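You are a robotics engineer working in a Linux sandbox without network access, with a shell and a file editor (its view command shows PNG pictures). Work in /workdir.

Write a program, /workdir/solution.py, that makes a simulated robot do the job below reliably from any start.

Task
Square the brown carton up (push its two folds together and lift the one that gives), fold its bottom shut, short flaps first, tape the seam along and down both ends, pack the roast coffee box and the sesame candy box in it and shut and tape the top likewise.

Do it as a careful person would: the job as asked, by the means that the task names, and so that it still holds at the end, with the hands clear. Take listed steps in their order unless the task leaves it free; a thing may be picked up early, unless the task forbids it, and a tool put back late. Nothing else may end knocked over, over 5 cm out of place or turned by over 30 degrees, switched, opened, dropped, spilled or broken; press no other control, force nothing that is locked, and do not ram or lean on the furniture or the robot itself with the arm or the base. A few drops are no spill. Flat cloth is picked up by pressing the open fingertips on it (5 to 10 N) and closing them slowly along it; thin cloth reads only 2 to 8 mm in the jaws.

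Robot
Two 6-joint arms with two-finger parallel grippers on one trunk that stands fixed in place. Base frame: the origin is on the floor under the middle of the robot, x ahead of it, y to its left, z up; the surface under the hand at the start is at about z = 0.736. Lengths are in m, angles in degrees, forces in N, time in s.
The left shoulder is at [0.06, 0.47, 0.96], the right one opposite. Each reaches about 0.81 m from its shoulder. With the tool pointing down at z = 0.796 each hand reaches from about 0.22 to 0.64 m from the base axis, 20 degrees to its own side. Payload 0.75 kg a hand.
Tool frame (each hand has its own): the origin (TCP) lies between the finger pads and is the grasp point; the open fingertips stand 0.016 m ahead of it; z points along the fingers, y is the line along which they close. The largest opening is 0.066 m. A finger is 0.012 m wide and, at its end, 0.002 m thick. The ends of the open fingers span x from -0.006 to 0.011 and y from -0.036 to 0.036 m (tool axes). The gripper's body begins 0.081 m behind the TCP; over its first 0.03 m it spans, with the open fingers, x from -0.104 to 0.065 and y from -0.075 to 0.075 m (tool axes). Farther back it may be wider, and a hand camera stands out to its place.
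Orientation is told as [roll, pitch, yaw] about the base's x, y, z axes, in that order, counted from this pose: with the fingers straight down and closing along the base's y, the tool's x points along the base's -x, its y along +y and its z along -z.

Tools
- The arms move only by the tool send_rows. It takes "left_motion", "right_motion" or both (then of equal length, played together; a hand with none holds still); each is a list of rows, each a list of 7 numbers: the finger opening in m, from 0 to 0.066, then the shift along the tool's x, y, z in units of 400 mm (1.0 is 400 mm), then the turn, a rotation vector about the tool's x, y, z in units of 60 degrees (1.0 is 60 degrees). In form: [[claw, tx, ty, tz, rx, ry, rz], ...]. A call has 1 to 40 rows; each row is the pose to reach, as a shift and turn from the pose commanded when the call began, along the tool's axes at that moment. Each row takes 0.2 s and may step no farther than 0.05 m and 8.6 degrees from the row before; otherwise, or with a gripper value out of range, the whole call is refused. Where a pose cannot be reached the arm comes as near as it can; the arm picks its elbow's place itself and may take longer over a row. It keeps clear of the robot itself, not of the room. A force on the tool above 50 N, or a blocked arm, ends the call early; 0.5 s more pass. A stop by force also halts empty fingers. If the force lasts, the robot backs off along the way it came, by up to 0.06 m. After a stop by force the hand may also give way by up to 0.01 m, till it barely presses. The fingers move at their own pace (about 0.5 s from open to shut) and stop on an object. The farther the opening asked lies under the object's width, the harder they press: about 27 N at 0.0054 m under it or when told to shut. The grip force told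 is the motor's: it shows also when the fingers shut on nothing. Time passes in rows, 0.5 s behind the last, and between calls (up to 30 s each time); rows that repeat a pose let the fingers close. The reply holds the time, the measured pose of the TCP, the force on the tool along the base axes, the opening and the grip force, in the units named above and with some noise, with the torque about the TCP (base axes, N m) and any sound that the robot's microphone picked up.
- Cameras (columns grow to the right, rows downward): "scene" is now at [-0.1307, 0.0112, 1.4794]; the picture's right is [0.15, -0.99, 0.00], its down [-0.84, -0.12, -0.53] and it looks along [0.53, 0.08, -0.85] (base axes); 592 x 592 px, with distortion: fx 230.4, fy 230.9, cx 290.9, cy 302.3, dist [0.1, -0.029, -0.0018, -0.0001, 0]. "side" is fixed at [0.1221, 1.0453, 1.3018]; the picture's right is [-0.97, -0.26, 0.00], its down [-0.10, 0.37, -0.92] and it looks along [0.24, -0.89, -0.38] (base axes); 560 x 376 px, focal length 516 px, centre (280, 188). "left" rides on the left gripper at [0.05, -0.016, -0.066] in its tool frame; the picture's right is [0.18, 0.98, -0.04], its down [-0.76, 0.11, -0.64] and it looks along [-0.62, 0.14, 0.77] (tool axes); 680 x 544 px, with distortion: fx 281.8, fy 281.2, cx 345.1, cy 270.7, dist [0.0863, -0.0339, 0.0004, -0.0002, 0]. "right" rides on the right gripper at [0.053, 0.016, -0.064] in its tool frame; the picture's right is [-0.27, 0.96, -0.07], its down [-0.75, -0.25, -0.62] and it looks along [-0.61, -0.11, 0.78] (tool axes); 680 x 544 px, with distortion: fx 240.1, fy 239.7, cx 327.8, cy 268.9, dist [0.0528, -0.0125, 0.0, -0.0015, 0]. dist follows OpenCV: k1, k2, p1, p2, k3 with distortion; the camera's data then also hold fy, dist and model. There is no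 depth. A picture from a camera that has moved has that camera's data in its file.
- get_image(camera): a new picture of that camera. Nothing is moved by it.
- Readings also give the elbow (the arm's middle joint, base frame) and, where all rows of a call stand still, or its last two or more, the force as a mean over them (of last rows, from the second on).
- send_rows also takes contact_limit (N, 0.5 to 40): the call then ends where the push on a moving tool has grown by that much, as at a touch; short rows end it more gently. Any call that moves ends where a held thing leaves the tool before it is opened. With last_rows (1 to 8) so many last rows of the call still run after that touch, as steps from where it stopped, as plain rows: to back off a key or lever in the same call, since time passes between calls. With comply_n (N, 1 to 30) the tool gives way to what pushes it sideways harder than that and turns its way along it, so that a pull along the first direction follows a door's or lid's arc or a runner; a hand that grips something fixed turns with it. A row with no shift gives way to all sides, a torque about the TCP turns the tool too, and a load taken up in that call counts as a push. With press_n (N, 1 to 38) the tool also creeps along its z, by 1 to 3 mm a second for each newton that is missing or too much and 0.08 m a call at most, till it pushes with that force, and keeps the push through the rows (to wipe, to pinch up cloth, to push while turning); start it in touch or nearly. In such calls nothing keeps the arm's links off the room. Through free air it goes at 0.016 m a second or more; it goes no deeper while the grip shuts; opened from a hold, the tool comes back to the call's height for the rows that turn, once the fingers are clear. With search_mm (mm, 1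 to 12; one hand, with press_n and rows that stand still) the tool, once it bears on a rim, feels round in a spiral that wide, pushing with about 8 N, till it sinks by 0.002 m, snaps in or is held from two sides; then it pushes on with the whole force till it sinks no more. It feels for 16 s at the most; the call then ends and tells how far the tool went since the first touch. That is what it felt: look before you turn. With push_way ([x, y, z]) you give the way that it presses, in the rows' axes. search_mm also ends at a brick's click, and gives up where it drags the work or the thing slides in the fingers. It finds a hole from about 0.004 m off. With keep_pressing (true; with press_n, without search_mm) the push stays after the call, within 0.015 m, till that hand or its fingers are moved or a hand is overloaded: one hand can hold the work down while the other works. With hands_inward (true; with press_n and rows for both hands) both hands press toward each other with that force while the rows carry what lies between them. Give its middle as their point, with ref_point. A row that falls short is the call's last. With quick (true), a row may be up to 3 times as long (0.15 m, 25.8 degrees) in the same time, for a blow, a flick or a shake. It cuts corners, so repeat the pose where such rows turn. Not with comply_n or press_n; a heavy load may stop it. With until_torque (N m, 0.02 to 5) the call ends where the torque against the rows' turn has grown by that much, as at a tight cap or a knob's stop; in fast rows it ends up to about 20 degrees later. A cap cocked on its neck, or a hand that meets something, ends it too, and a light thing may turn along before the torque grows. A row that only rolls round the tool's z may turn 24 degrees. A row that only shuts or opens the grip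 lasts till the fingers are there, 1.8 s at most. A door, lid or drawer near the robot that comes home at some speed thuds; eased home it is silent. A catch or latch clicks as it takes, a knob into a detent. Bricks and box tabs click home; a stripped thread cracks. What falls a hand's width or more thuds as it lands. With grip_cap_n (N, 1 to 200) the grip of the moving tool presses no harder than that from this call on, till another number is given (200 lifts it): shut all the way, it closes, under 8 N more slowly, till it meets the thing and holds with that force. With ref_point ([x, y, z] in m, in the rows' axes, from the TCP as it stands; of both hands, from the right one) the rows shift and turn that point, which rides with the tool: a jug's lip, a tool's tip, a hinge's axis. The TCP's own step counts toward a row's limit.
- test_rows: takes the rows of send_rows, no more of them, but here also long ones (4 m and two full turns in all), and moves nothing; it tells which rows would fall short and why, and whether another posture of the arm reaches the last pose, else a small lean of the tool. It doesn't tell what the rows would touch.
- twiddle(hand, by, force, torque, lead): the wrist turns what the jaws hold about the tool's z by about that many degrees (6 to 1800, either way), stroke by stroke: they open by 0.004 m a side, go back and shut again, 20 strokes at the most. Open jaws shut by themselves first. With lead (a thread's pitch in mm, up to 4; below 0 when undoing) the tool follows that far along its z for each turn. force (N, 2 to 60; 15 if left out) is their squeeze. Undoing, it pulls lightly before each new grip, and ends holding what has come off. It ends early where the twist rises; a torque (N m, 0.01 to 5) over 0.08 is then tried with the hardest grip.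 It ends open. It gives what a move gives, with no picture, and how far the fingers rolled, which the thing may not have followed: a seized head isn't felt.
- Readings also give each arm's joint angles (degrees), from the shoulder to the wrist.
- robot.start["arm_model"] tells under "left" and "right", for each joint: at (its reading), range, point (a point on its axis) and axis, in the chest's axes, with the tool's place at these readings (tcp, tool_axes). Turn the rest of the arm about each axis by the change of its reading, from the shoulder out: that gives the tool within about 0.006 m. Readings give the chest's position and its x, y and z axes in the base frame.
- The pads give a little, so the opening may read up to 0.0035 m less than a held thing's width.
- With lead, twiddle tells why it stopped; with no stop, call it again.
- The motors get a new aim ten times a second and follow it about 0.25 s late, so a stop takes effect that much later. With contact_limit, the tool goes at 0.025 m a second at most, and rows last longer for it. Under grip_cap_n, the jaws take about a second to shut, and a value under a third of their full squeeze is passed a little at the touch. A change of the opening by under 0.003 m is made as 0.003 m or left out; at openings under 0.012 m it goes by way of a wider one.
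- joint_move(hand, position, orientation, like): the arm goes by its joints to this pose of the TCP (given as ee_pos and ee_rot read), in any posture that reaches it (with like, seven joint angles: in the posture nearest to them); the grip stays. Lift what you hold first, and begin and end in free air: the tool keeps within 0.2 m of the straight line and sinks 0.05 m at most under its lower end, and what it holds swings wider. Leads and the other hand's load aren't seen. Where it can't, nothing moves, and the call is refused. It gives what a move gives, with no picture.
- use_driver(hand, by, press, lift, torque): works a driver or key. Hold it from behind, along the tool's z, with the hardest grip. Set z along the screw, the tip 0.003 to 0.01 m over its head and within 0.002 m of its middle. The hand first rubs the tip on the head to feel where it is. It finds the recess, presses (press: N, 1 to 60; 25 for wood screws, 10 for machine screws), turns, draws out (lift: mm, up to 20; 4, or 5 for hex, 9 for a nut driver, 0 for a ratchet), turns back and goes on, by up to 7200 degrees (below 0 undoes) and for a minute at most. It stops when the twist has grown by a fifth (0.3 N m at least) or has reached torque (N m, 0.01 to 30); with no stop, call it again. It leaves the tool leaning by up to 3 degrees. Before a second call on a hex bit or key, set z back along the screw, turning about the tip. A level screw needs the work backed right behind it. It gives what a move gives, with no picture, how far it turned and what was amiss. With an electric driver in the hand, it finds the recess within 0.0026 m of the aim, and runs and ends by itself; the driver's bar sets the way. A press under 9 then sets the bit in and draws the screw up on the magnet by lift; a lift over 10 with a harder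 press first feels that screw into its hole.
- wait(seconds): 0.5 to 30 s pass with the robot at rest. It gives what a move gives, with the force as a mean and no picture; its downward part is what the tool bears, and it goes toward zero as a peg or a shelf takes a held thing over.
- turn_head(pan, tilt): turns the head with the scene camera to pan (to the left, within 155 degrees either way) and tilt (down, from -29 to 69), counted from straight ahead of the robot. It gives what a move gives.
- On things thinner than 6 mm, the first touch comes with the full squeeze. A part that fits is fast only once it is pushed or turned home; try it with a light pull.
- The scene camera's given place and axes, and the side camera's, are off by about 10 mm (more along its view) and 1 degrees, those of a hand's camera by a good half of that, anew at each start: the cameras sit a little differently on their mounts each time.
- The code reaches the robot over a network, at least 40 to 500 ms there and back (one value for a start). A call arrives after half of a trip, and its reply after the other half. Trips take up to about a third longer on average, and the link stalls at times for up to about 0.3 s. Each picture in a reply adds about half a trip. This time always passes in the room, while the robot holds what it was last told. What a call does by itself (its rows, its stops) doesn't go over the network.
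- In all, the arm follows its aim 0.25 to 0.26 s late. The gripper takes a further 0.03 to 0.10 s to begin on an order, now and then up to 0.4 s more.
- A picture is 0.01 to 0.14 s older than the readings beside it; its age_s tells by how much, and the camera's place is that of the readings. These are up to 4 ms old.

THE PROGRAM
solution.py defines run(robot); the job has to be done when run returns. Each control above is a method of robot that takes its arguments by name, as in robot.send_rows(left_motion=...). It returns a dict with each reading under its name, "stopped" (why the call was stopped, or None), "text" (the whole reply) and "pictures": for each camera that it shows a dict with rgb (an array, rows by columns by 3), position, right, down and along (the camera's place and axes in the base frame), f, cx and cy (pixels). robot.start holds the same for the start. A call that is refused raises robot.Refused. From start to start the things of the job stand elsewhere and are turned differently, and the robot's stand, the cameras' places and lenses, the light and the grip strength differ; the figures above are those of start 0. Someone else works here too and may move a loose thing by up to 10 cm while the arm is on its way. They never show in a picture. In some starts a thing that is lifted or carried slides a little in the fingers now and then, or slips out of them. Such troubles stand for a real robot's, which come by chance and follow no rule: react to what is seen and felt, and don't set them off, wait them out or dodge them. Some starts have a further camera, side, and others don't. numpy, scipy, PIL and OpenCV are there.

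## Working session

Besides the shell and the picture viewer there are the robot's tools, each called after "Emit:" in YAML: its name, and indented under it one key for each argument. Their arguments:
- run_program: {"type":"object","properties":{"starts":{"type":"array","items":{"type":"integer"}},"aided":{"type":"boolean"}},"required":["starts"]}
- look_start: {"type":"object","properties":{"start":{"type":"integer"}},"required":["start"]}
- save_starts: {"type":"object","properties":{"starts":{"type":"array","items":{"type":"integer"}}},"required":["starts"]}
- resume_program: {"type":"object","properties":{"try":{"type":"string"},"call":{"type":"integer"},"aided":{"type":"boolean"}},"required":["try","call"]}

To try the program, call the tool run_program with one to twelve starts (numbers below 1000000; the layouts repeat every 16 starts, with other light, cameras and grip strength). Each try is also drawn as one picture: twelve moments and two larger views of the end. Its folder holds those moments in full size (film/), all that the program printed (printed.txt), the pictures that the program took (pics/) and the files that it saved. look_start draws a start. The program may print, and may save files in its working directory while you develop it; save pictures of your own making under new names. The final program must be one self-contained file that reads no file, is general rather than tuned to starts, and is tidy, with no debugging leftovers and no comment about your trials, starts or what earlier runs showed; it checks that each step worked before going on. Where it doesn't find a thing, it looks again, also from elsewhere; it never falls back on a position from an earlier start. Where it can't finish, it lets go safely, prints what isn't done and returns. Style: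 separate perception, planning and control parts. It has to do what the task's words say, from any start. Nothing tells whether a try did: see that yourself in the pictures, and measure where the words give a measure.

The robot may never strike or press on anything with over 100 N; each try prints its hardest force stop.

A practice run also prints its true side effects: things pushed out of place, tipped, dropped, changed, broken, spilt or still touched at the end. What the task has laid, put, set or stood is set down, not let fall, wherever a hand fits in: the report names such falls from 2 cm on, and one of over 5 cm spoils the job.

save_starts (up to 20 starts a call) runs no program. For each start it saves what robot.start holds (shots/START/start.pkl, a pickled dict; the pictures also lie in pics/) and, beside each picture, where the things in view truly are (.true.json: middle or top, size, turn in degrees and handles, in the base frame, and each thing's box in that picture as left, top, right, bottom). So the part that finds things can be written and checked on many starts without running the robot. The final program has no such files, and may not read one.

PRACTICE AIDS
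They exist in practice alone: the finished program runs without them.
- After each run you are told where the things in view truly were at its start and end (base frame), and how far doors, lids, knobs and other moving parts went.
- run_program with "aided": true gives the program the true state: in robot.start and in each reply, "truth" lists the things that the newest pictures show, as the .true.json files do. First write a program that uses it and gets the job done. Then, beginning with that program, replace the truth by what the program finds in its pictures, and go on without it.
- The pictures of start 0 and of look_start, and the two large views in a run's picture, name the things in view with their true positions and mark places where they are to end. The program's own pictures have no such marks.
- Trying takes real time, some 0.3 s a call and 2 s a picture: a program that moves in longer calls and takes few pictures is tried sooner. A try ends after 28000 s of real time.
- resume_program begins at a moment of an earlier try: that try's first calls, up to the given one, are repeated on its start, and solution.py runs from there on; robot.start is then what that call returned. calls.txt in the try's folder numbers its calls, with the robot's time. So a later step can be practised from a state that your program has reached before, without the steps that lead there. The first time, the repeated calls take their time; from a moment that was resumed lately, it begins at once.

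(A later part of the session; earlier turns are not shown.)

```bash
cd /workdir; ls; ls src dev; wc -l src/*.py
```

```text
__pycache__
dev
pics
runs
shots
solution.py
src
src_074
src_080
src_082
src_085
src_094
src_102
src_110
src_111
src_114
src_119
src_121
start0
view
dev:
__pycache__
_a.py
a_geometry.py
allstarts.py
ba.py
boxcand.py
build.sh
cal1.pkl
cal13.pkl
calstudy.py
cam.py
coll.py
ctl.py
dry.py
dry2.py
dryall.sh
drymany.sh
ed.py
edgestat.py
ends.py
fin.py
fine.py
fitmodel.py
fitmodel2.py
fitsag.py
gaps.py
gunmap.py
gunreg.py
gunsides.py
gunswing.py
guntrue.py
handview.py
harness.py
held.py
inside.py
kin.py
lc.sh
lg.sh
lib.py
mk.sh
mkcal.py
mkd.sh
mont.py
reachmap.py
rebox.py
rebox2.py
rec.py
recarton.py
regun.py
regun2.py
regun3.py
roller.py
sc.py
seal.py
steps.py
stiff.py
strips.py
t_cal.py
t_cal2.py
t_grasp.py
t_gun.py
t_lay.py
t_occ.py
t_spot.py
t_stand.py
wl.py
wrap.py
x_recal.py

src:
a_geometry.py
b_shapes.py
c_vision.py
d_calibration.py
e_planning.py
f_poses.py
g_control.py
h_job.py
   232 src/a_geometry.py
   181 src/b_shapes.py
   488 src/c_vision.py
    55 src/d_calibration.py
   201 src/e_planning.py
   406 src/f_poses.py
   288 src/g_control.py
   972 src/h_job.py
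  2823 total
```

```bash
cd /workdir; grep -n "def see_gun" -A75 src/*.py | cut -d- -f2- | head -220
```

```text
src/h_job.py:98:    def see_gun(self, *arms):
99-        self.gun = self.seek("tape gun", lambda views: find_gun(views, self.room.bench, self.gun), arms)
100-        return self.gun
101-
102-    def map_room(self, view, bench):
103-        self.room = Room(bench, *survey_bench(view, bench, self.things()))
104-
105-    def survey(self, view, bench):
106-        """Finds the bench's extent, and what shows of the gun and the boxes, round the known flat carton."""
107-        self.boxes, self.gun = {}, find_gun([view.without(flat_shape(self.flat))], bench)
108-        self.map_room(view, bench)
109-        for name in 2 * list(BOX_SIZES):
110-            box = find_box([view.without(self.things(name))], self.room, name)
111-            if box:
112-                self.boxes[name] = box
113-        self.map_room(view, bench)
114-
115-    def swing(self, arm, goal, grip=None):
116-        """Takes an arm to these joint angles, round whatever is in the way and never turning its load over."""
117-        arm.ease()
118-        other = self.rig.other(arm)
119-        cuboids, others = self.things(), other.spheres(other.q)
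120-        least = min(0.02, elbow_room(arm.model, arm.aim_q), elbow_room(arm.model, goal)) - 0.005
121-
122-        def allowed(q):
123-            return arm.model.tool(q)[2, :3] @ arm.cargo.top > -0.3 and elbow_room(arm.model, q) > least
124-
125-        def clearances(spheres):
126-            return self.room.clearances(spheres, cuboids, others)
127-
128-        for _ in range(TRIES):
129-            route = Router(arm.spheres, clearances, allowed, arm.aim_q, goal).route()
130-            require(route, f"the {arm.name} arm finds no way")
131-            with suppress(FellShort):
132-                return self.rig.swing(arm, route, grip)
133-        raise Failure(f"the {arm.name} arm does not follow its way")
134-
135-    def travel(self, arm, *poses, grip=None):
136-        """Takes a hand to the first pose, in a posture from which it can go on through the others."""
137-        path = best_path(arm.model, list(poses), arm.aim_q)
138-        require(path, f"the {arm.name} hand cannot reach {poses[-1][:3, 3].round(2)}")
139-        self.swing(arm, path[0], grip)
140-
141-    def peer(self, arm, eyes, target, up):
142-        """Takes a hand's camera, facing the target, to one after the other of the points that it can get to."""
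143-        for eye in eyes:
144-            tool = facing(arm.model, eye, target, up)
145-            if best_path(arm.model, [tool], arm.aim_q):
146-                self.travel(arm, tool, grip=OPEN)
147-                self.rig.wait(0.5)
148-                yield self.sight.shot(arm)[2]
149-
150-    def park(self, *arms):
151-        for arm in arms:
152-            self.swing(arm, PARKED)
153-
154-
155-class Job(Workshop):
156-    """The steps of the job. Each one looks first, and checks what it has done."""
157-
158-    def __init__(self, robot):
159-        super().__init__(robot)
160-        self.squeezes = GENTLE_SQUEEZES
161-        self.calibrated_at = self.places = self.gun_home = self.gun_grip = self.held_box = None
162-        self.gun_way_back, self.astray, self.packed = np.eye(4), list(BOX_SIZES), {}
163-        self.fold_heights = cycle((0.002, 0.004, 0, 0.003, 0.001, 0.005))
164-
165-    # Getting ready
166-
167-    def calibrate(self):
168-        """Looks at the flat carton from many sides, to learn where the cameras and the fingers truly are."""
169-        for arm in self.rig.arms:
170-            self.rig.swing(arm, [PARKED], OPEN)
171-        self.sight.scene_camera = None
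172-        for pan, tilt in ((0, 55), (15, 48), (-15, 62)):
173-            self.rig.call("turn_head", pan=pan, tilt=tilt)
```

```bash
cd /workdir; cp -r src src_123; sed -n 1,114p src/h_job.py
```

```text
# ----------------------------------------------------------------------------
# The job
# ----------------------------------------------------------------------------

SHUT = (90, 90, 90, 90)
GENTLE_SQUEEZES, FULL_SQUEEZE = (6, 9, 10, 11), 200
TRIES = 4

LYING_SPREAD = (0.02, 0.02, 0, 0, 0, 5, 6, 0, 0, 0, 0)
SUNKEN_SPREAD = (0.03, 0.03, 0, 0, 0, 8, 15, 0, 0, 0, 0)
HANGING_SPREAD = (0.02, 0.02, 0.01, 10, 10, 10, 10, 0, 0, 0, 0)
STANDING_SPREAD = (0.025, 0.025, 0, 0, 0, 10, 8, 3, 3, 3, 3)
OPEN_SPREAD = (0.025, 0.025, 0, 0, 0, 8, 1.5, 3, 3, 8, 6)
SHUT_SPREAD = (0.025, 0.025, 0, 0, 0, 8, 1.5, 0, 0, 0, 0)


def require(condition, complaint):
    if not condition:
        raise Failure(complaint)


def close_to(a, b, distance, angle):
    return norm((a - b)[:3, 3]) < distance and norm(rotation_between(a, b)) < angle


class Workshop:
    """What is known of the bench and the things on it, and how the arms get about among them."""

    def __init__(self, robot):
        self.rig = Rig(robot)
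        self.sight = Sight(self.rig)
        self.left, self.right = self.rig.arms
        self.room = Room(BENCH_HEIGHT, *np.ones(Plan.GRID.shape))
        self.flat = self.carton = self.gun = None
        self.boxes = {}

    def things(self, *but):
        """The bulk of the things that lie on the bench, without the named ones."""
        bulks = {name: box.shape() for name, box in self.boxes.items()}
        if self.gun is not None:
            bulks["tape gun"] = gun_bulk(self.gun)
        if self.carton or self.flat is not None:
            bulks["carton"] = self.carton.shape() if self.carton else flat_bulk(self.flat)
        return [solid for name, bulk in bulks.items() if name not in but for solid in bulk]

    def views_of(self, name, *arms):
        return [view.without(self.things(name)) for view in self.sight.look(*arms)]

    def glances(self, name, arms):
        """Views in which to seek a thing: as the arms stand, then with the idle ones parked, then from their hands."""
        views = self.views_of(name, *arms)
        yield views
        if arms:
            yield views[1:]
            return
        idle = [arm for arm in self.rig.arms if not arm.holds and not arm.push.any()]
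        self.park(*idle)
        yield self.views_of(name)
        for arm in idle:
            for share in (0.75, 0):
                target = np.array([0.42, share * arm.model.shoulder[1], self.room.bench])
                for q in self.viewpoints(arm, target, 0.33, 1):
                    self.swing(arm, q, OPEN)
                    yield self.views_of(name, arm)[1:]
            self.park(arm)

    def viewpoints(self, arm, target, nearest, count):
        def is_free(q):
            return self.room.clearances(arm.spheres(q), cuboids, other.spheres(other.q)).min() > 0.06

        cuboids, other = self.things(), self.rig.other(arm)
        return viewpoints(arm.model, target, (nearest, 0.38), is_free, count)

    def seek(self, name, find, arms):
        for found in map(find, self.glances(name, arms)):
            if found is not None:
                return found
        raise Failure(f"the {name} is not to be seen")

    def see_flat(self, *arms):
        self.flat = self.seek("carton", lambda views: find_flat_carton(views, self.room.bench, last=self.flat), arms)
        self.carton = None
        return self.flat

    def see_carton(self, guess, spread, *arms, resting=True, or_else=()):
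        bench = self.room.bench if resting else None
        carton = find_carton(self.views_of("carton", *arms), (guess, *or_else), spread, bench)
        require(carton, "the carton does not look as it should")
        self.flat, self.carton = None, carton
        return carton

    def see_box(self, name, *arms):
        self.boxes[name] = self.seek(name, lambda views: find_box(views, self.room, name, self.boxes.get(name)), arms)
        return self.boxes[name]

    def see_gun(self, *arms):
        self.gun = self.seek("tape gun", lambda views: find_gun(views, self.room.bench, self.gun), arms)
        return self.gun

    def map_room(self, view, bench):
        self.room = Room(bench, *survey_bench(view, bench, self.things()))

    def survey(self, view, bench):
        """Finds the bench's extent, and what shows of the gun and the boxes, round the known flat carton."""
        self.boxes, self.gun = {}, find_gun([view.without(flat_shape(self.flat))], bench)
        self.map_room(view, bench)
        for name in 2 * list(BOX_SIZES):
            box = find_box([view.without(self.things(name))], self.room, name)
            if box:
                self.boxes[name] = box
        self.map_room(view, bench)
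```

```bash
cd /workdir; grep -n "    def \|^class \|^def \|    # " src/h_job.py | sed -n 1,200p
```

```text
19:def require(condition, complaint):
24:def close_to(a, b, distance, angle):
28:class Workshop:
31:    def __init__(self, robot):
39:    def things(self, *but):
48:    def views_of(self, name, *arms):
51:    def glances(self, name, arms):
69:    def viewpoints(self, arm, target, nearest, count):
70:        def is_free(q):
76:    def seek(self, name, find, arms):
82:    def see_flat(self, *arms):
87:    def see_carton(self, guess, spread, *arms, resting=True, or_else=()):
94:    def see_box(self, name, *arms):
98:    def see_gun(self, *arms):
102:    def map_room(self, view, bench):
105:    def survey(self, view, bench):
115:    def swing(self, arm, goal, grip=None):
122:        def allowed(q):
125:        def clearances(spheres):
135:    def travel(self, arm, *poses, grip=None):
141:    def peer(self, arm, eyes, target, up):
150:    def park(self, *arms):
155:class Job(Workshop):
158:    def __init__(self, robot):
165:    # Getting ready
167:    def calibrate(self):
198:    def calibrate_again(self):
205:    def choose_places(self):
215:    def make_room(self):
217:        def handiness(name):
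226:    # Boxes
228:    def grasps(self, arm, name, grips):
232:    def squeeze_box(self, arm):
243:    def take_box(self, arm, name, grips):
265:    def release_box(self, arm):
271:    def put_box(self, arm, places):
274:        def clear(q):
277:        def reachable(base):
290:    def set_aside(self, name):
301:    # Squaring the carton up
303:    def span(self):
306:    def slide_flat(self, goal, offset):
313:        def at(stage, out, height, force=0):
317:        def clamped():
340:    def lay_out(self):
349:    def see_folds(self, *arms):
356:    def squeeze_folds(self, expected, corner):
367:        def at(out, height, force=0, more=0):
392:    def lift_fold(self, base, corner):
404:    def open_up(self):
416:    def open_again(self, base, corner):
427:    def stand_up(self):
461:    def pinch(self, *arms):
467:    def take_flaps(self, spread, ways):
480:    def square_up(self):
485:        def carry(*stages):
503:    # Folding
505:    def splay(self, place):
510:        def way(side, angle):
514:        def bend(*angles):
528:    def fold_short_flaps(self):
552:    def fold_long_flaps(self):
556:        def way(carton):
589:    def fold(self):
594:    # Taping
596:    def grip_gun(self, grip, *onward):
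609:    def release_gun(self, base, opening, *exits):
617:    def drag_gun(self, tools, end):
629:    def slide_gun(self, goal):
643:    def lift_gun(self):
659:    def bring_gun(self):
667:    def hold_gun(self, grip):
672:    def see_held_gun(self):
677:    def return_gun(self):
687:    def restore_gun(self):
701:    def lay_strip(self):
706:        def tool(along, height, tilt=0):
709:        def roll(along, height, tilt, push):
712:        def roller():
769:    def hold_seam(self):
777:    def tape(self):
791:    def check_seal(self):
804:    # Packing
806:    def push_over_to_left(self):
817:    def turn_over(self):
822:        def way(side):
842:    def lower_box(self, along):
847:        def tool(along, height):
863:    def pack(self, name):
878:    def see_packed(self, name):
889:    # Keeping order
891:    def tidy_up(self):
899:    def clear_hand(self, arm):
916:    def let_go(self, *arms):
927:    def attempt(self, step, *arguments):
939:    def steps(self):
961:def run(robot):
```

```bash
cd /workdir; sed -n 590,805p src/h_job.py
```

```text
        self.splay(self.places.sealing)
        self.fold_short_flaps()
        self.fold_long_flaps()

    # Taping

    def grip_gun(self, grip, *onward):
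        """Shuts the right hand on the handle of the resting gun, unless that turns out to have been moved."""
        rig, right, expected = self.rig, self.right, self.gun
        self.travel(right, raised(expected @ grip, 0.1), expected @ grip, *onward, grip=OPEN)
        if not close_to(self.see_gun(right), expected, 0.015, 8):
            return False
        tool, width = self.gun @ grip, np.ptp(gun_shape(inverse(grip))[0][:, 1])
        rig.steer(right.to(raised(tool, 0.055), grip=width + 0.028), most=2, speed=0.08)
        rig.reach_down(right, tool)
        rig.move(right.to(grip=0), hold=4)
        require(abs(right.gap - width) < 0.006, "the fingers missed the tape gun")
        return True

    def release_gun(self, base, opening, *exits):
        rig, right = self.rig, self.right
        self.gun, self.gun_grip, right.cargo = base, None, right.NOTHING
        right.ease()
        rig.move(right.to(), hold=1)
        rig.move(right.to(grip=opening), hold=2)
        rig.move(right.to(*exits))

    def drag_gun(self, tools, end):
        """Draws a gun whose handle is out of reach nearer, with the fingertips pressed on its roll."""
        rig, right, (above, down, drawn) = self.rig, self.right, tools
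        self.travel(right, *tools, grip=0)
        rig.steer(right.to(above, down), most=2)
        rig.move(right.to(push=-14 * Z))
        rig.steer(right.to(drawn), speed=0.04, again=1)
        right.ease()
        rig.move(right.to(right.pose, push=0))
        rig.move(right.to(raised(right.aim, 0.08)))
        self.gun = end

    def slide_gun(self, goal):
        """Slides or tips the resting gun toward a goal, and tells by what change of its pose that would be undone."""
        right, start = self.right, self.gun
        strokes = GunStrokes(right.model, self.room, self.things("tape gun"))
        stroke = strokes.toward(start, goal)
        if stroke is None:
            self.drag_gun(*strokes.drag(start))
        elif self.grip_gun(stroke.grip, *stroke.tools, *stroke.exits):
            self.rig.steer(right.to(*stroke.tools), most=4, again=1)
            self.release_gun(stroke.end, OPEN, *stroke.exits)
        else:
            return np.eye(4)
        return inverse(self.gun) @ start

    def lift_gun(self):
        """Picks the gun up; where it lies awkwardly for the grip that it is worked with, it is slid a little first."""
        self.see_gun()
        for _ in range(5):
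            place = next(gun_places(self.right.model, self.gun, GUN_GRIP, 7), None)
            require(place is not None, "the tape gun is out of reach")
            if not close_to(place, self.gun, 0.001, 1):
                place = next(gun_places(self.right.model, self.gun, GUN_GRIP, 15), place)
                self.gun_way_back = self.slide_gun(place) @ self.gun_way_back
            elif self.grip_gun(GUN_GRIP):
                self.gun_home, self.gun = self.gun, None
                self.hold_gun(GUN_GRIP)
                self.rig.move(self.right.to(raised(self.right.aim, 0.06)), speed=0.04)
                return self.hold_gun(about_hold(turn_y(-4)) @ GUN_GRIP)
        raise Failure("the tape gun does not stay in its place")

    def bring_gun(self):
        """Brings the gun upright to the carton's far end."""
        rim = self.see_carton(self.carton, SHUT_SPREAD).rim
        way = (rolling(rim @ shift(y=-0.13), 0.14, 0.02, 0), rolling(rim, 0.14, -TAIL, 0),
               rolling(rim, 0, 0, 0), rolling(rim, -0.126, -TAIL, 58))
        self.travel(self.right, *(gun @ self.gun_grip for gun in way))
        self.see_held_gun()

    def hold_gun(self, grip):
        self.gun_grip = grip
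        self.right.cargo = Cargo(filling_spheres(gun_bulk(np.eye(4)), grip), grip[2, :3], GUN_WEIGHT,
                                 apply(inverse(grip), GUN_MIDDLE), apply(inverse(grip), ROLLER))

    def see_held_gun(self):
        base = find_held_gun(self.sight.look(self.right), self.right.pose @ inverse(self.gun_grip))
        require(base is not None, "the tape gun does not sit in the hand")
        self.hold_gun(inverse(base) @ self.right.pose)

    def return_gun(self):
        right, places = self.right, (self.gun_home @ about_hold(turn_z(turn)) for turn in (0, 5, -5, 10, -10))
        tools = ([raised(place @ self.gun_grip, height) for height in (0.05, 0.015, 0)] for place in places)
        way = next((way for way in tools if best_path(right.model, way, PARKED)), None)
        require(way, "the tape gun's place is out of reach")
        self.travel(right, *way)
        require(right.holds, "the tape gun has left the fingers")
        self.rig.steer(right.to(*way[1:]), most=3, speed=0.04)
        self.release_gun(way[-1] @ inverse(self.gun_grip), 0.05, raised(way[-1], 0.08))

    def restore_gun(self):
        """Sees to it that the gun lies where it is due: it is laid down there, or else slid there and turned over."""
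        if self.gun_home is None:
            return
        if self.gun_grip is not None:
            self.return_gun()
        for _ in range(10):
            if close_to(self.see_gun(), self.gun_home, 0.02, 13):
                self.gun_home, self.gun_way_back = None, inverse(self.gun) @ self.gun_home @ self.gun_way_back
                return
            self.slide_gun(self.gun_home)
            self.park(self.right)
        raise Failure("the tape gun is not back in its place")

    def lay_strip(self):
        """Lays one strip up the far end, along the seam and down the near end, and cuts it."""
        rig, left, right, rim = self.rig, self.left, self.right, self.carton.rim
        far, wall = rim[:3, 0], END + ROLLER_RADIUS

        def tool(along, height, tilt=0):
            return rolling(rim, along, height, tilt) @ self.gun_grip

        def roll(along, height, tilt, push):
            rig.move(right.to(tool(along, height, tilt), push=push), speed=0.035)

        def roller():
            return apply(inverse(rim) @ right.pose, right.cargo.nose)

        rig.listen()
        rig.steer(right.to(shift(*-0.08 * rim[:3, 1]) @ tool(0.145, -0.02), tool(0.14, -TAIL)), most=2, speed=0.08)
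        require("thud" not in rig.listen(), "the tape gun has slid in the hand")
        roll(wall, -TAIL, 0, 0)
        for force in (6, 8, 10):
            roll(wall, -TAIL, 0, -force * far)
            if "rip" in rig.listen():
                break
        else:
            raise Failure("the tape does not take")
        right.ease()
        roll(wall, -0.012, 6, -force * far)
        on_wall = roller()[0]
        for height in np.arange(-0.004, 0.03, 0.003):
            roll(wall - 0.004, height, 6, -force * far)
            if roller()[0] < on_wall - 0.009:
                break
        for height in max(height, roller()[2] - 0.002) + np.arange(0, 0.013, 0.003):
            roll(0.108, height, 6, -5 * far)
            if roller()[0] < on_wall - 0.014:
                break
        else:
            raise Failure("the roller is caught at the carton's edge")
        roll(0.095, ROLLER_RADIUS, 6, -4 * far - 4 * Z)
        roll(0.06, ROLLER_RADIUS, 5, -2 * far - 8 * Z)
        roll(0.02, ROLLER_RADIUS, 5, -2 * far - 12 * Z)
        require("rip" in rig.listen(), "the tape does not unwind")
        rig.move(left.to(push=0))
        rig.move(left.to(raised(left.aim, 0.03)))
        rig.move(left.to(shift(*0.07 * rim[:3, 1]) @ left.aim, beside_seam(rim, 0.025), grip=0))
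        rig.move(left.to(beside_seam(rim, 0.005)), speed=0.06)
        rig.move(left.to(push=-25 * Z))
        for along, tilt in ((-0.03, 25), (-0.08, 45), (-0.105, 58)):
            roll(along, ROLLER_RADIUS, tilt, -6 * Z)
        on_top = roller()[2]
        for along in np.arange(-0.111, -0.14, -0.003):
            roll(along, 0, 58, -6 * Z)
            if roller()[2] < on_top - 0.015:
                break
        roll(-wall, -0.02, 58, 4.5 * far)
        give = np.clip(wall + roller()[0], 0, 0.008)
        roll(give - wall, -0.035, 58, 6 * far)
        rig.listen()
        for tilt in (45, 40, 35, 30):
            roll(give - wall, -0.039, tilt, 4 * far)
            if "snap" in rig.listen():
                break
        else:
            raise Failure("the tape was not cut")
        away = tool(-0.15, 0.01 - TAIL, tilt), shift(*-0.04 * rim[:3, 1]) @ tool(-0.16, 0.04, tilt)
        rig.move(right.to(*away, push=0), speed=0.05)
        rig.move(left.to(push=0))
        rig.move(left.to(backed(left.aim, 0.1)))

    def hold_seam(self):
        """Sets the left hand astride the seam again."""
        self.let_go(self.left)
        rim = self.see_carton(self.carton, SHUT_SPREAD).rim
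        self.travel(self.left, astride_seam(rim, 0.07), astride_seam(rim, 0), grip=OPEN)
        self.rig.steer(self.left.to(astride_seam(rim, 0), push=-8 * Z), most=3)
        self.rig.move(self.left.to(push=-28 * Z))

    def tape(self):
        if not close_to(self.left.aim, astride_seam(self.carton.rim, 0), 0.03, 15):
            self.hold_seam()
        if self.gun_grip is None:
            self.restore_gun()
            self.lift_gun()
        self.bring_gun()
        self.lay_strip()
        try:
            self.attempt(self.restore_gun)
        except Failure:
            self.let_go(self.right)
        self.check_seal()

    def check_seal(self):
        """Looks at the seam and the near end from the head, and at the far end from the right hand."""
        right, rim = self.right, self.see_carton(self.carton, SHUT_SPREAD).rim
        seam = [(along, 0, CARD / 2) for along in np.linspace(-0.1, 0.1, 21)]
        near, far = ([(along, 0, -depth) for depth in np.linspace(0.008, 0.03, 6)] for along in (-END, END))
        view = self.views_of("carton")[0]
        require(taped_share(view, rim, seam) > 0.9, "the seam is not taped all along")
        require(taped_share(view, rim, near) > 0.8, "the near end is not taped")
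        eyes = apply(rim, [(0.23, -0.13, 0.1), (0.21, -0.15, 0.09), (0.19, -0.17, 0.06)])
        require(any(taped_share(view, self.see_carton(self.carton, SHUT_SPREAD, right).rim, far) > 0.8
                    for view in self.peer(right, eyes, apply(rim, far[-1]), -Z)), "the far end is not taped")
        self.park(right)

    # Packing
```

```bash
cd /workdir; sed -n 885,972p src/h_job.py; grep -n "gun\|Gun\|GUN" src/f_poses.py | head -60
```

```text
                self.packed[name] = along
                return True
        return False

    # Keeping order

    def tidy_up(self):
        """Takes the hands away, and slides the gun back by as much as it has been shifted in the course of the job."""
        if self.gun_home is None:
            self.gun_home = self.gun
        self.gun_home, self.gun_way_back = self.gun_home @ self.gun_way_back, np.eye(4)
        self.park(self.left, self.right)
        self.restore_gun()

    def clear_hand(self, arm):
        """Sets down what the hand still holds, or else draws it back from what it touches."""
        arm.ease()
        self.rig.move(arm.to(arm.pose, push=0), hold=5 if arm.cargo.weight else 0)
        if arm.holds and arm.cargo.weight:
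            self.rig.move(arm.to(raised(arm.aim, 0.03)), speed=0.05)
            if self.held_box is None:
                return self.return_gun()
            box = self.held_box[0]
            places = parking_places(self.room, self.left.model, self.places, box, self.things())
            return self.put_box(arm, [box.base, *places])
        if arm.cargo.weight:
            self.held_box, self.gun_grip, arm.cargo = None, None, arm.NOTHING
        if arm.holds:
            self.rig.move(arm.to(grip=min(OPEN, arm.gap + 0.025)), hold=2)
        self.rig.move(arm.to(backed(arm.aim, 0.07)), speed=0.06, grip_cap_n=FULL_SQUEEZE)

    def let_go(self, *arms):
        for arm in arms:
            for _ in range(TRIES):
                with suppress(Failure):
                    self.clear_hand(arm)
                if not arm.cargo.weight:
                    break
        for arm in arms:
            with suppress(Failure):
                self.park(arm)

    def attempt(self, step, *arguments):
        """Does a step; where it fails, the hands let go and begin it anew. Flaps that wait for their tape stay held."""
        for left in range(TRIES, 0, -1):
            try:
                return step(*arguments)
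            except Failure as failure:
                if left == 1:
                    raise
                print(f"Trying again, because {failure}")
                self.let_go(*([self.right] if step == self.tape else self.rig.arms))
                require(self.held_box is None, "a box could not be set down")

    def steps(self):
        """What has to be done, in its order, with the step that does it and that step's arguments."""
        return {"find the carton": [self.calibrate],
                "find the other things": [self.choose_places],
                "set one box ready": [self.make_room],
                "set the other box ready": [self.make_room],
                "lay the carton out": [self.lay_out],
                "measure the work place": [self.calibrate_again],
                "open the carton": [self.open_up],
                "stand it up": [self.stand_up],
                "square it": [self.square_up],
                "fold the bottom shut": [self.fold],
                "tape the bottom": [self.tape],
                "turn the carton over": [self.turn_over],
                "spread its top flaps": [lambda: self.splay(self.places.packing)],
                "pack the roast coffee box": [self.pack, "roast coffee box"],
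                "pack the sesame candy box": [self.pack, "sesame candy box"],
                "fold the top shut": [self.fold],
                "tape the top": [self.tape],
                "put the tape gun back": [self.tidy_up]}


def run(robot):
    job = Job(robot)
    undone = job.steps()
    try:
        for what, step in job.steps().items():
            job.attempt(*step)
            del undone[what]
    except Exception as trouble:
        print(f"Giving up, because {trouble}. Not done: {'; '.join(undone)}.")
        job.let_go(*job.rig.arms)
    else:
        print("The carton is packed, shut and taped.")
11:GUN_GRIP = frame(GUN_HOLD, (sin(42), 0, -cos(42)), x=X)
12:GUN_SLIDING_GRIPS = [(-0.056, 0), (-0.056, 25), (-0.114, 0), (-0.134, -20), (-0.114, 40), (-0.134, -40), (-0.134, 55)]
13:GUN_TIPPINGS = {"hub": ("back", -3, 270, -0.025, -0.085), "nose": ("back", 0, 270, -0.02, 0),
134:    """The gun's pose with its roller at a point over the seam; its handle tilts toward the near end."""
163:    """Where the carton is worked on: within easy reach of both hands, well on the bench and clear of the gun."""
165:    def __init__(self, room, right_model, gun):
168:            return max(0, (spheres[:, 3] + 0.015 - cuboid_distances(spheres[:, :3], gun_bulk(gun))).max())
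177:def gun_places(model, base, grip, margin):
178:    """Poses of the lying gun, from the nearest on, at which a grip keeps clear of the deck and the joints' ends."""
181:        lack = DECK_EDGE + 0.018 - apply(place, GUN_HOLD - 0.177 * X)[0]
188:def gun_slides(start, goals):
189:    """The poses of the resting gun on its way to each footing, and then those of ever smaller parts of these ways."""
190:    here, rest = placing(gun_footing(start)), GUN_RESTS[gun_side(start)]
198:def gun_tipping(start):
199:    """The gun's poses as it is rolled past its balance, and the pose in which it settles from there."""
200:    side, rise, roll, onward, sideways = GUN_TIPPINGS[gun_side(start)]
201:    footing, bench = gun_footing(start) @ shift(y=sideways), gun_corners(start)[:, 2].min() + 0.002
204:    return ([start] + [raised(base, bench - gun_corners(base)[:, 2].min()) for base in way],
205:            footing @ shift(onward) @ GUN_RESTS[side])
209:    """The tool's pose on the handle of the resting gun, from above."""
211:    handle = shift(along if gun_side(base) == "plate" else min(along, -0.066), GUN_HOLD[1], 0.028) @ turn_x(-roll)
216:    """Shut fingertips on top of the resting gun's roll, the hand leaning toward its shoulder and so far aside."""
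218:    if gun_side(base) in ("plate", "hub"):
227:    """A move of the gun by its handle: the grip, the hand's poses with the gun and on leaving it, and the gun's end."""
235:class GunStrokes:
236:    """How a hand moves the gun about on the bench."""
245:        """How far the gun keeps from all but the bench."""
246:        points = np.vstack([gun_corners(base) for base in bases]) * (1, 1, 0) + (self.room.bench + 0.06) * Z
257:        for (along, lean), sense in product(GUN_SLIDING_GRIPS, (-1, 1)):
263:                if (cuboid_distances(hand[:, :3], gun_bulk(way[0])) - hand[:, 3]).min() > -0.005:
268:        way, end = gun_tipping(base)
273:        """The next stroke for the gun to lie on its plate at the goal, or None; it is turned where there is room."""
274:        side = gun_side(start)
282:            goals = [place for place in places if self.tipping(place @ GUN_RESTS[side], 0.01)]
284:        ways = (way for way in gun_slides(start, goals) if self.gap(*way) > least)
288:        """The hand's poses for drawing the gun toward the handy place by its roll, and the gun's pose after that."""
```

```bash
cd /workdir; sed -n 1,20p src/f_poses.py; sed -n 175,305p src/f_poses.py
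```

```text
# ----------------------------------------------------------------------------
# Planning: where the hands go. On the standing carton x points to its far end, y to its left
# ----------------------------------------------------------------------------

TIP = 0.016
WORK_HEADING = -25.0
TAIL = 0.043
LEAST_MERIT = -11
GUN_GRIP = frame(GUN_HOLD, (sin(42), 0, -cos(42)), x=X)
GUN_SLIDING_GRIPS = [(-0.056, 0), (-0.056, 25), (-0.114, 0), (-0.134, -20), (-0.114, 40), (-0.134, -40), (-0.134, 55)]
GUN_TIPPINGS = {"hub": ("back", -3, 270, -0.025, -0.085), "nose": ("back", 0, 270, -0.02, 0),
                "back": ("plate", 8, 324, 0, 0), "belly": ("plate", 3, 36, 0, 0)}
PACKING_GRIPS = [(-0.01, 7, 0)]
SHIFTING_GRIPS = list(product((0, -0.025, 0.025), (0, 15, 30, 45, 55), (0, -8, 8)))


def raised(matrix, height):
    return shift(z=height) @ matrix


def gun_places(model, base, grip, margin):
    """Poses of the lying gun, from the nearest on, at which a grip keeps clear of the deck and the joints' ends."""
    for turn in (0, 5, -5, 10, -10, 16, -16, 24, -24):
        place = base @ about_hold(turn_z(turn))
        lack = DECK_EDGE + 0.018 - apply(place, GUN_HOLD - 0.177 * X)[0]
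        place = shift(lack + 0.015 if lack > 0 else 0) @ place
        path = best_path(model, [raised(place @ grip, 0.1), place @ grip], PARKED)
        if path and min(map(model.margin, path)) > margin:
            yield place


def gun_slides(start, goals):
    """The poses of the resting gun on its way to each footing, and then those of ever smaller parts of these ways."""
    here, rest = placing(gun_footing(start)), GUN_RESTS[gun_side(start)]
    for (shifted, turned), goal in product(((1, 1), (1, 0.5), (0.6, 0.6), (1, 0.25), (0.3, 0.3), (1, 0)), goals):
        x, y, _, turn = placing(goal) - here
        step = np.array([shifted * x, shifted * y, 0, turned * wrap(turn)])
        if turned == 1 or norm(step[:2]) > 0.03 or abs(step[3]) > 10:
            yield [placed(here + share * step) @ rest for share in np.linspace(0, 1, 2 + int(abs(step[3]) / 25))]


def gun_tipping(start):
    """The gun's poses as it is rolled past its balance, and the pose in which it settles from there."""
    side, rise, roll, onward, sideways = GUN_TIPPINGS[gun_side(start)]
    footing, bench = gun_footing(start) @ shift(y=sideways), gun_corners(start)[:, 2].min() + 0.002
    tipped = footing @ turn_y(-rise) @ turn_x(roll) @ shift(z=-0.029)
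    way = [blend(start, tipped, share) for share in (0.25, 0.5, 0.75, 1)]
    return ([start] + [raised(base, bench - gun_corners(base)[:, 2].min()) for base in way],
            footing @ shift(onward) @ GUN_RESTS[side])


def handle_grip(base, along, lean, sense):
    """The tool's pose on the handle of the resting gun, from above."""
    roll = atan2(base[2, 1], base[2, 2])
    handle = shift(along if gun_side(base) == "plate" else min(along, -0.066), GUN_HOLD[1], 0.028) @ turn_x(-roll)
    return handle @ frame(0.009 * abs(sin(roll)) * Z, (sin(lean), 0, -cos(lean)), x=sense * X)


def on_roll(model, base, aside):
    """Shut fingertips on top of the resting gun's roll, the hand leaning toward its shoulder and so far aside."""
    top = apply(base, ROLL) + ROLL_RADIUS * Z
    if gun_side(base) in ("plate", "hub"):
        top = apply(base, ROLL - (0.02, 0.002, 0.0035)) + 0.028 * Z
    x, y, _ = model.shoulder - top
    lean = np.interp(np.hypot(x, y), (0.42, 0.62), (10, 36))
    return leaning(placed((*top, atan2(y, x))), 0.005 * Z, lean, aside, x=X)


@dataclass
class Stroke:
    """A move of the gun by its handle: the grip, the hand's poses with the gun and on leaving it, and the gun's end."""

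    grip: np.ndarray
    tools: list
    exits: list
    end: np.ndarray


class GunStrokes:
    """How a hand moves the gun about on the bench."""

    def __init__(self, model, room, things):
        self.model, self.room, self.things = model, room, things
        places = np.array([(x, model.shoulder[1] + 0.02, room.bench) for x in np.arange(0.36, 0.48, 0.01)])
        roominess = np.minimum(Plan.at(room.inside, places) + 0.11, Plan.at(room.clear, places)).clip(max=0.23)
        self.handy_place = places[np.argmax(roominess - 0.3 * np.abs(places[:, 0] - 0.41))]

    def gap(self, *bases):
        """How far the gun keeps from all but the bench."""
        points = np.vstack([gun_corners(base) for base in bases]) * (1, 1, 0) + (self.room.bench + 0.06) * Z
        return self.room.clearances(np.c_[points, np.zeros(len(points))], self.things).min()

    def behind_fingers(self, q):
        return arm_spheres(self.model.links(q), OPEN)[FINGER_SPHERES:]

    def is_free(self, q):
        return (self.model.margin(q) > 4 and q[2] > 22 and abs(q[4]) > 12 and elbow_room(self.model, q) > 0
                and self.room.clearances(self.behind_fingers(q), self.things).min() > 0)

    def stroke(self, way, end):
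        for (along, lean), sense in product(GUN_SLIDING_GRIPS, (-1, 1)):
            grip, last = handle_grip(way[0], along, lean, sense), end @ handle_grip(end, along, lean, sense)
            (first, *tools), exits = (base @ grip for base in way), [last, raised(last, 0.08)]
            path = best_path(self.model, [raised(first, 0.1), first, *tools, *exits], PARKED)
            if path and all(map(self.is_free, path)):
                hand = self.behind_fingers(self.model.nearest(first, path[0]))
                if (cuboid_distances(hand[:, :3], gun_bulk(way[0])) - hand[:, 3]).min() > -0.005:
                    return Stroke(grip, [raised(tool, 0.001) for tool in tools], exits, end)
        return None

    def tipping(self, base, spare=0.0):
        way, end = gun_tipping(base)
        safe = min(self.gap(*way) - 0.03, *Plan.at(self.room.inside, [base[:3, 3], end[:3, 3]]) - 0.09) > spare
        return self.stroke(way, end) if safe else None

    def toward(self, start, goal):
        """The next stroke for the gun to lie on its plate at the goal, or None; it is turned where there is room."""
        side = gun_side(start)
        goals = [goal, placed((*self.handy_place, heading(goal)))]
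        if side != "plate":
            stroke = self.tipping(start)
            if stroke:
                return stroke
            places = (placed((x, self.model.shoulder[1] - y, self.room.bench, turn))
                      for x, y, turn in product((0.48, 0.44, 0.51), (0.04, 0.09, -0.02), (-40, -20, -140)))
            goals = [place for place in places if self.tipping(place @ GUN_RESTS[side], 0.01)]
        least = min(0, self.gap(start), self.gap(goal)) - 0.005
        ways = (way for way in gun_slides(start, goals) if self.gap(*way) > least)
        return next(filter(None, (self.stroke(way, way[-1]) for way in ways)), None)

    def drag(self, start):
        """The hand's poses for drawing the gun toward the handy place by its roll, and the gun's pose after that."""
        def tools(aside):
            down = on_roll(self.model, start, aside)
            return [raised(down, 0.04), down, on_roll(self.model, end, aside)]

        def roominess(aside):
            path = best_path(self.model, tools(aside), PARKED) or []
            gaps = [self.room.clearances(self.behind_fingers(q), self.things).min() for q in path]
            return min(0.005, min(gaps, default=-np.inf))

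        way = (self.handy_place - start[:3, 3]) * (1, 1, 0)
        end = shift(*way * min(1, 0.1 / (norm(way) + 1e-9))) @ start
        return tools(max((0, 20, -20, 35, -35), key=roominess)), end


def edge_stance(model, room, things, edges):
    """The best stance, as (merit, the arguments of at_edge), in which a hand can go along with an edge."""
    best = (-np.inf, None)
```

```bash
cd /workdir; grep -n "gun" src/c_vision.py; sed -n '/^def gun_/,/^def find_held_gun/p' src/c_vision.py | head -150
```

```text
321:    """Where a view shows the red of the gun's handle and hub, and the orange of its tape."""
329:        """The gun's plate, if it is on the camera's side of the coloured parts."""
334:        (handle, hub, *tape), plate = gun_shape(base), self.screen(base)
340:        """Where the gun may rest, roughly: where a red bar ends in a coloured disc, or any way round that disc."""
356:def fit_gun(colours, rest, start):
357:    """How well the views bear out a gun that rests in this way near a footing's (x, y, z, heading), and its base."""
359:    result = fit(views, lambda values: gun_shape(placed(values) @ rest), start, (0.02, 0.02, 0, 5), 4)
366:def find_gun(views, bench, last=None):
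367:    """The base of the tape gun on the bench, on any side, or None; it is sought by colour, and where it was last."""
375:        fits.append(fit_gun(colours, rest, max(starts, key=likeness)))
377:        x, y, _, angle = placing(gun_footing(last))
378:        fits.append(fit_gun(colours, GUN_RESTS[gun_side(last)], (x, y, bench, angle)))
383:def find_held_gun(views, guess):
384:    """The base of the gun in the hand, where it may have slid and swung between the fingers, or None."""
389:        return gun_shape(base(change))
```

```bash
cd /workdir; sed -n 316,400p src/c_vision.py; cat dev/guntrue.py; cat dev/mk.sh dev/build.sh; ls runs | tail -20; df -h /workdir | tail -1
```

```text
    support, carton = max((fit_carton(views, guess, spread, bench) for guess in guesses), key=lambda pair: pair[0])
    return carton if support else None


class GunColours:
    """Where a view shows the red of the gun's handle and hub, and the orange of its tape."""

    def __init__(self, view):
        red = view.warm & (view.warmth > 0.6) & (view.hue > 0.7)
        pale = view.warm & ~red & (view.warmth < 1.0)
        self.view, self.red, self.orange = view, view.votes(red), view.votes(view.warm & ~red) * ~pale

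    def screen(self, base):
        """The gun's plate, if it is on the camera's side of the coloured parts."""
        return [apply(base, GUN_PLATE)] * int((inverse(base) @ self.view.camera)[2, 3] < 0)

    def votes(self, base):
        """The votes that the red and the orange parts collect, as far as they show."""
        (handle, hub, *tape), plate = gun_shape(base), self.screen(base)
        red, orange = map(self.view.silhouette, ([handle, hub - len(plate) * TAPE_WIDTH * base[:3, 2]], tape))
        screened = self.view.silhouette(plate)
        return np.r_[self.red[red > screened], self.orange[orange > red | screened]]

    def footings(self, bench):
        """Where the gun may rest, roughly: where a red bar ends in a coloured disc, or any way round that disc."""
        def roll(x, y):
            return np.hypot(x - ROLL[0], y - ROLL[1]) < ROLL_RADIUS

        def reds(x, y):
            return roll(x, y) + 5 * framed_rectangle(0.12, 0.026, 0)(x + 0.094, y + 0.0175)

        plan, layers = Plan(self.view, bench + 0.04), [(self.red > 0, reds), (self.orange > 0, roll)]
        x, y, angle = plan.match(layers, range(-180, 180, 8), (Plan.GRID[0] > 0.22) & (Plan.GRID[1] < 0.3))
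        bars = [placed((x, y, bench, angle)) @ end for end in (np.eye(4), placed((-0.188, -0.035, 0, 180)))]
        by_bar = [bar @ turn_z(turn) @ shift(along, across) for bar, turn, along, across
                  in product(bars, (0, -20, 20), (0, -0.03, 0.03), (0, -0.02, -0.04, 0.02))]
        x, y, _ = plan.match(layers[1:], [0], np.hypot(Plan.GRID[0] - x, Plan.GRID[1] - y) < 0.25) + ROLL
        return by_bar + [placed((x, y, bench, turn)) @ shift(-0.025) for turn in range(0, 360, 12)]


def fit_gun(colours, rest, start):
    """How well the views bear out a gun that rests in this way near a footing's (x, y, z, heading), and its base."""
    views = [each.view.without(each.screen(placed(start) @ rest)) for each in colours]
    result = fit(views, lambda values: gun_shape(placed(values) @ rest), start, (0.02, 0.02, 0, 5), 4)
    base = placed(result.values) @ rest
    votes = np.concatenate([each.votes(base) for each in colours])
    plausible = result.good and result.support * (votes > 0).sum() > 0.22 * len(votes)
    return plausible * (votes.sum() - 0.3 * np.abs(votes).sum()), base


def find_gun(views, bench, last=None):
    """The base of the tape gun on the bench, on any side, or None; it is sought by colour, and where it was last."""
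    def likeness(values):
        return colours[0].votes(placed(values) @ rest).clip(min=-0.5).sum()

    colours, fits = [GunColours(view) for view in views], []
    guesses = [placing(footing) for footing in colours[0].footings(bench)]
    for rest in GUN_RESTS.values():
        starts = (climb(likeness, guess, (0.015, 0.015, 0, 8)) for guess in sorted(guesses, key=likeness)[-3:])
        fits.append(fit_gun(colours, rest, max(starts, key=likeness)))
    if last is not None:
        x, y, _, angle = placing(gun_footing(last))
        fits.append(fit_gun(colours, GUN_RESTS[gun_side(last)], (x, y, bench, angle)))
    merit, base = max(fits, key=lambda pair: pair[0])
    return base if merit > 0 else None


def find_held_gun(views, guess):
    """The base of the gun in the hand, where it may have slid and swung between the fingers, or None."""
    def base(change):
        return guess @ about_hold(twist(change))

    def shape(change):
        return gun_shape(base(change))

    reds = [view.reds(GUN_RED_PARTS) for view in views]
    starts = np.zeros(6), settle(reds, shape, np.zeros(6), (0.008, 0, 0.004, 0, 6, 0))
    best = max((fit(views[:1] + reds[1:], shape, start, (0.005, 0.001, 0.002, 0.7, 5, 0.7), 4) for start in starts),
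               key=lambda result: result.support)
    return base(best.values) if best.support > 0.4 else None


def taped_share(view, rim, points):
    """Of the points on the carton's middle plane that show, the share that is warmer than the card beside them."""
    rows = [view.project(apply(rim @ shift(y=across), points)) for across in (-0.006, 0.006, -0.052, 0.052)]
"""find_gun against the truth on the saved views of runs >= N"""
from gunsides import *
import collections
F2=lib.fit_gun; SH=[]
def f3(c,r,s):
    o=F2(c,r,s); v=[e.votes(o[1]) for e in c]; SH.append((o[0],[round(float((x>0).mean()),2) if len(x) else 0 for x in v],round(float((np.concatenate(v)>0).mean()),2),round(LAST[-1].support,2))); return o
lib.fit_gun=f3
T=[];N=[];C=collections.Counter(); low=[]
for r in sorted(glob.glob('/workdir/runs/*')):
    if not int(sys.argv[1])<=int(r.split('/')[-1][:3])<=int(sys.argv[2]): continue
    last=None; prev=None
    for f in sorted(glob.glob(r+'/v[0-9]*_gun.pkl'),key=lambda f:int(re.search(r'v(\d+)_',f)[1])):
        if 'held' in f: continue
        try: d=pickle.load(open(f,'rb'))
        except Exception: continue
        t=d['truth'].get('red tape gun')
        if not t or d['A'] is None: last=d['result']; continue
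        h,c=apply(d['A'],t['handles'][0]),apply(d['A'],t['centre']); key=(len(d['views']),*mm(h)//3)
        if key==prev: continue
        prev=key; R.clear(); SH.clear(); V=[fat(v).without(d['things']) for v in d['views']]; g=find_gun(V,d['bench'],last if len(V)>1 else None); last=d['result']
        e=9 if g is None else max(norm(apply(g,(-.094,-.017,.029))-h),norm(apply(g,(0,0,.029))-c)); C[e<.015]+=1; b=max(SH,key=lambda s:s[0])
        if e>=.015:
            print(f[14:],mm(c),t['tilt'],g is not None and gun_side(g),mm(e),b[1:],R); T.append(draw(V[0],[gun_shape(g)] if g is not None else [],3)); N.append(f[18:-8])
        else: low.append((b[2],b[1],b[3],f[14:-8]))
print(C); [print(x) for x in sorted(low)[:12]]
if T: sheet(T[:15],5,300,240,names=N)
#!/bin/bash
# usage: mk.sh "resume='056_start1/cal',last='room'"
cat > /workdir/solution.py <<EOT
import sys; sys.path.insert(0,'/workdir/dev')
from harness import *
def run(robot): go(robot,$1)
EOT
#!/bin/bash
cat /workdir/src/[a-z]_*.py > /workdir/solution.py && python3 -m py_compile /workdir/solution.py && wc /workdir/solution.py
119_start243
119_start244
119_start245
120_start233
121_start80
121_start83
121_start86
121_start88
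121_start90
121_start94
122_start80
122_start83
122_start86
122_start88
122_start90
122_start94
123_start80
123_start86
123_start88
123_start94
/dev/vda        252G   25G   57G  30% /
```

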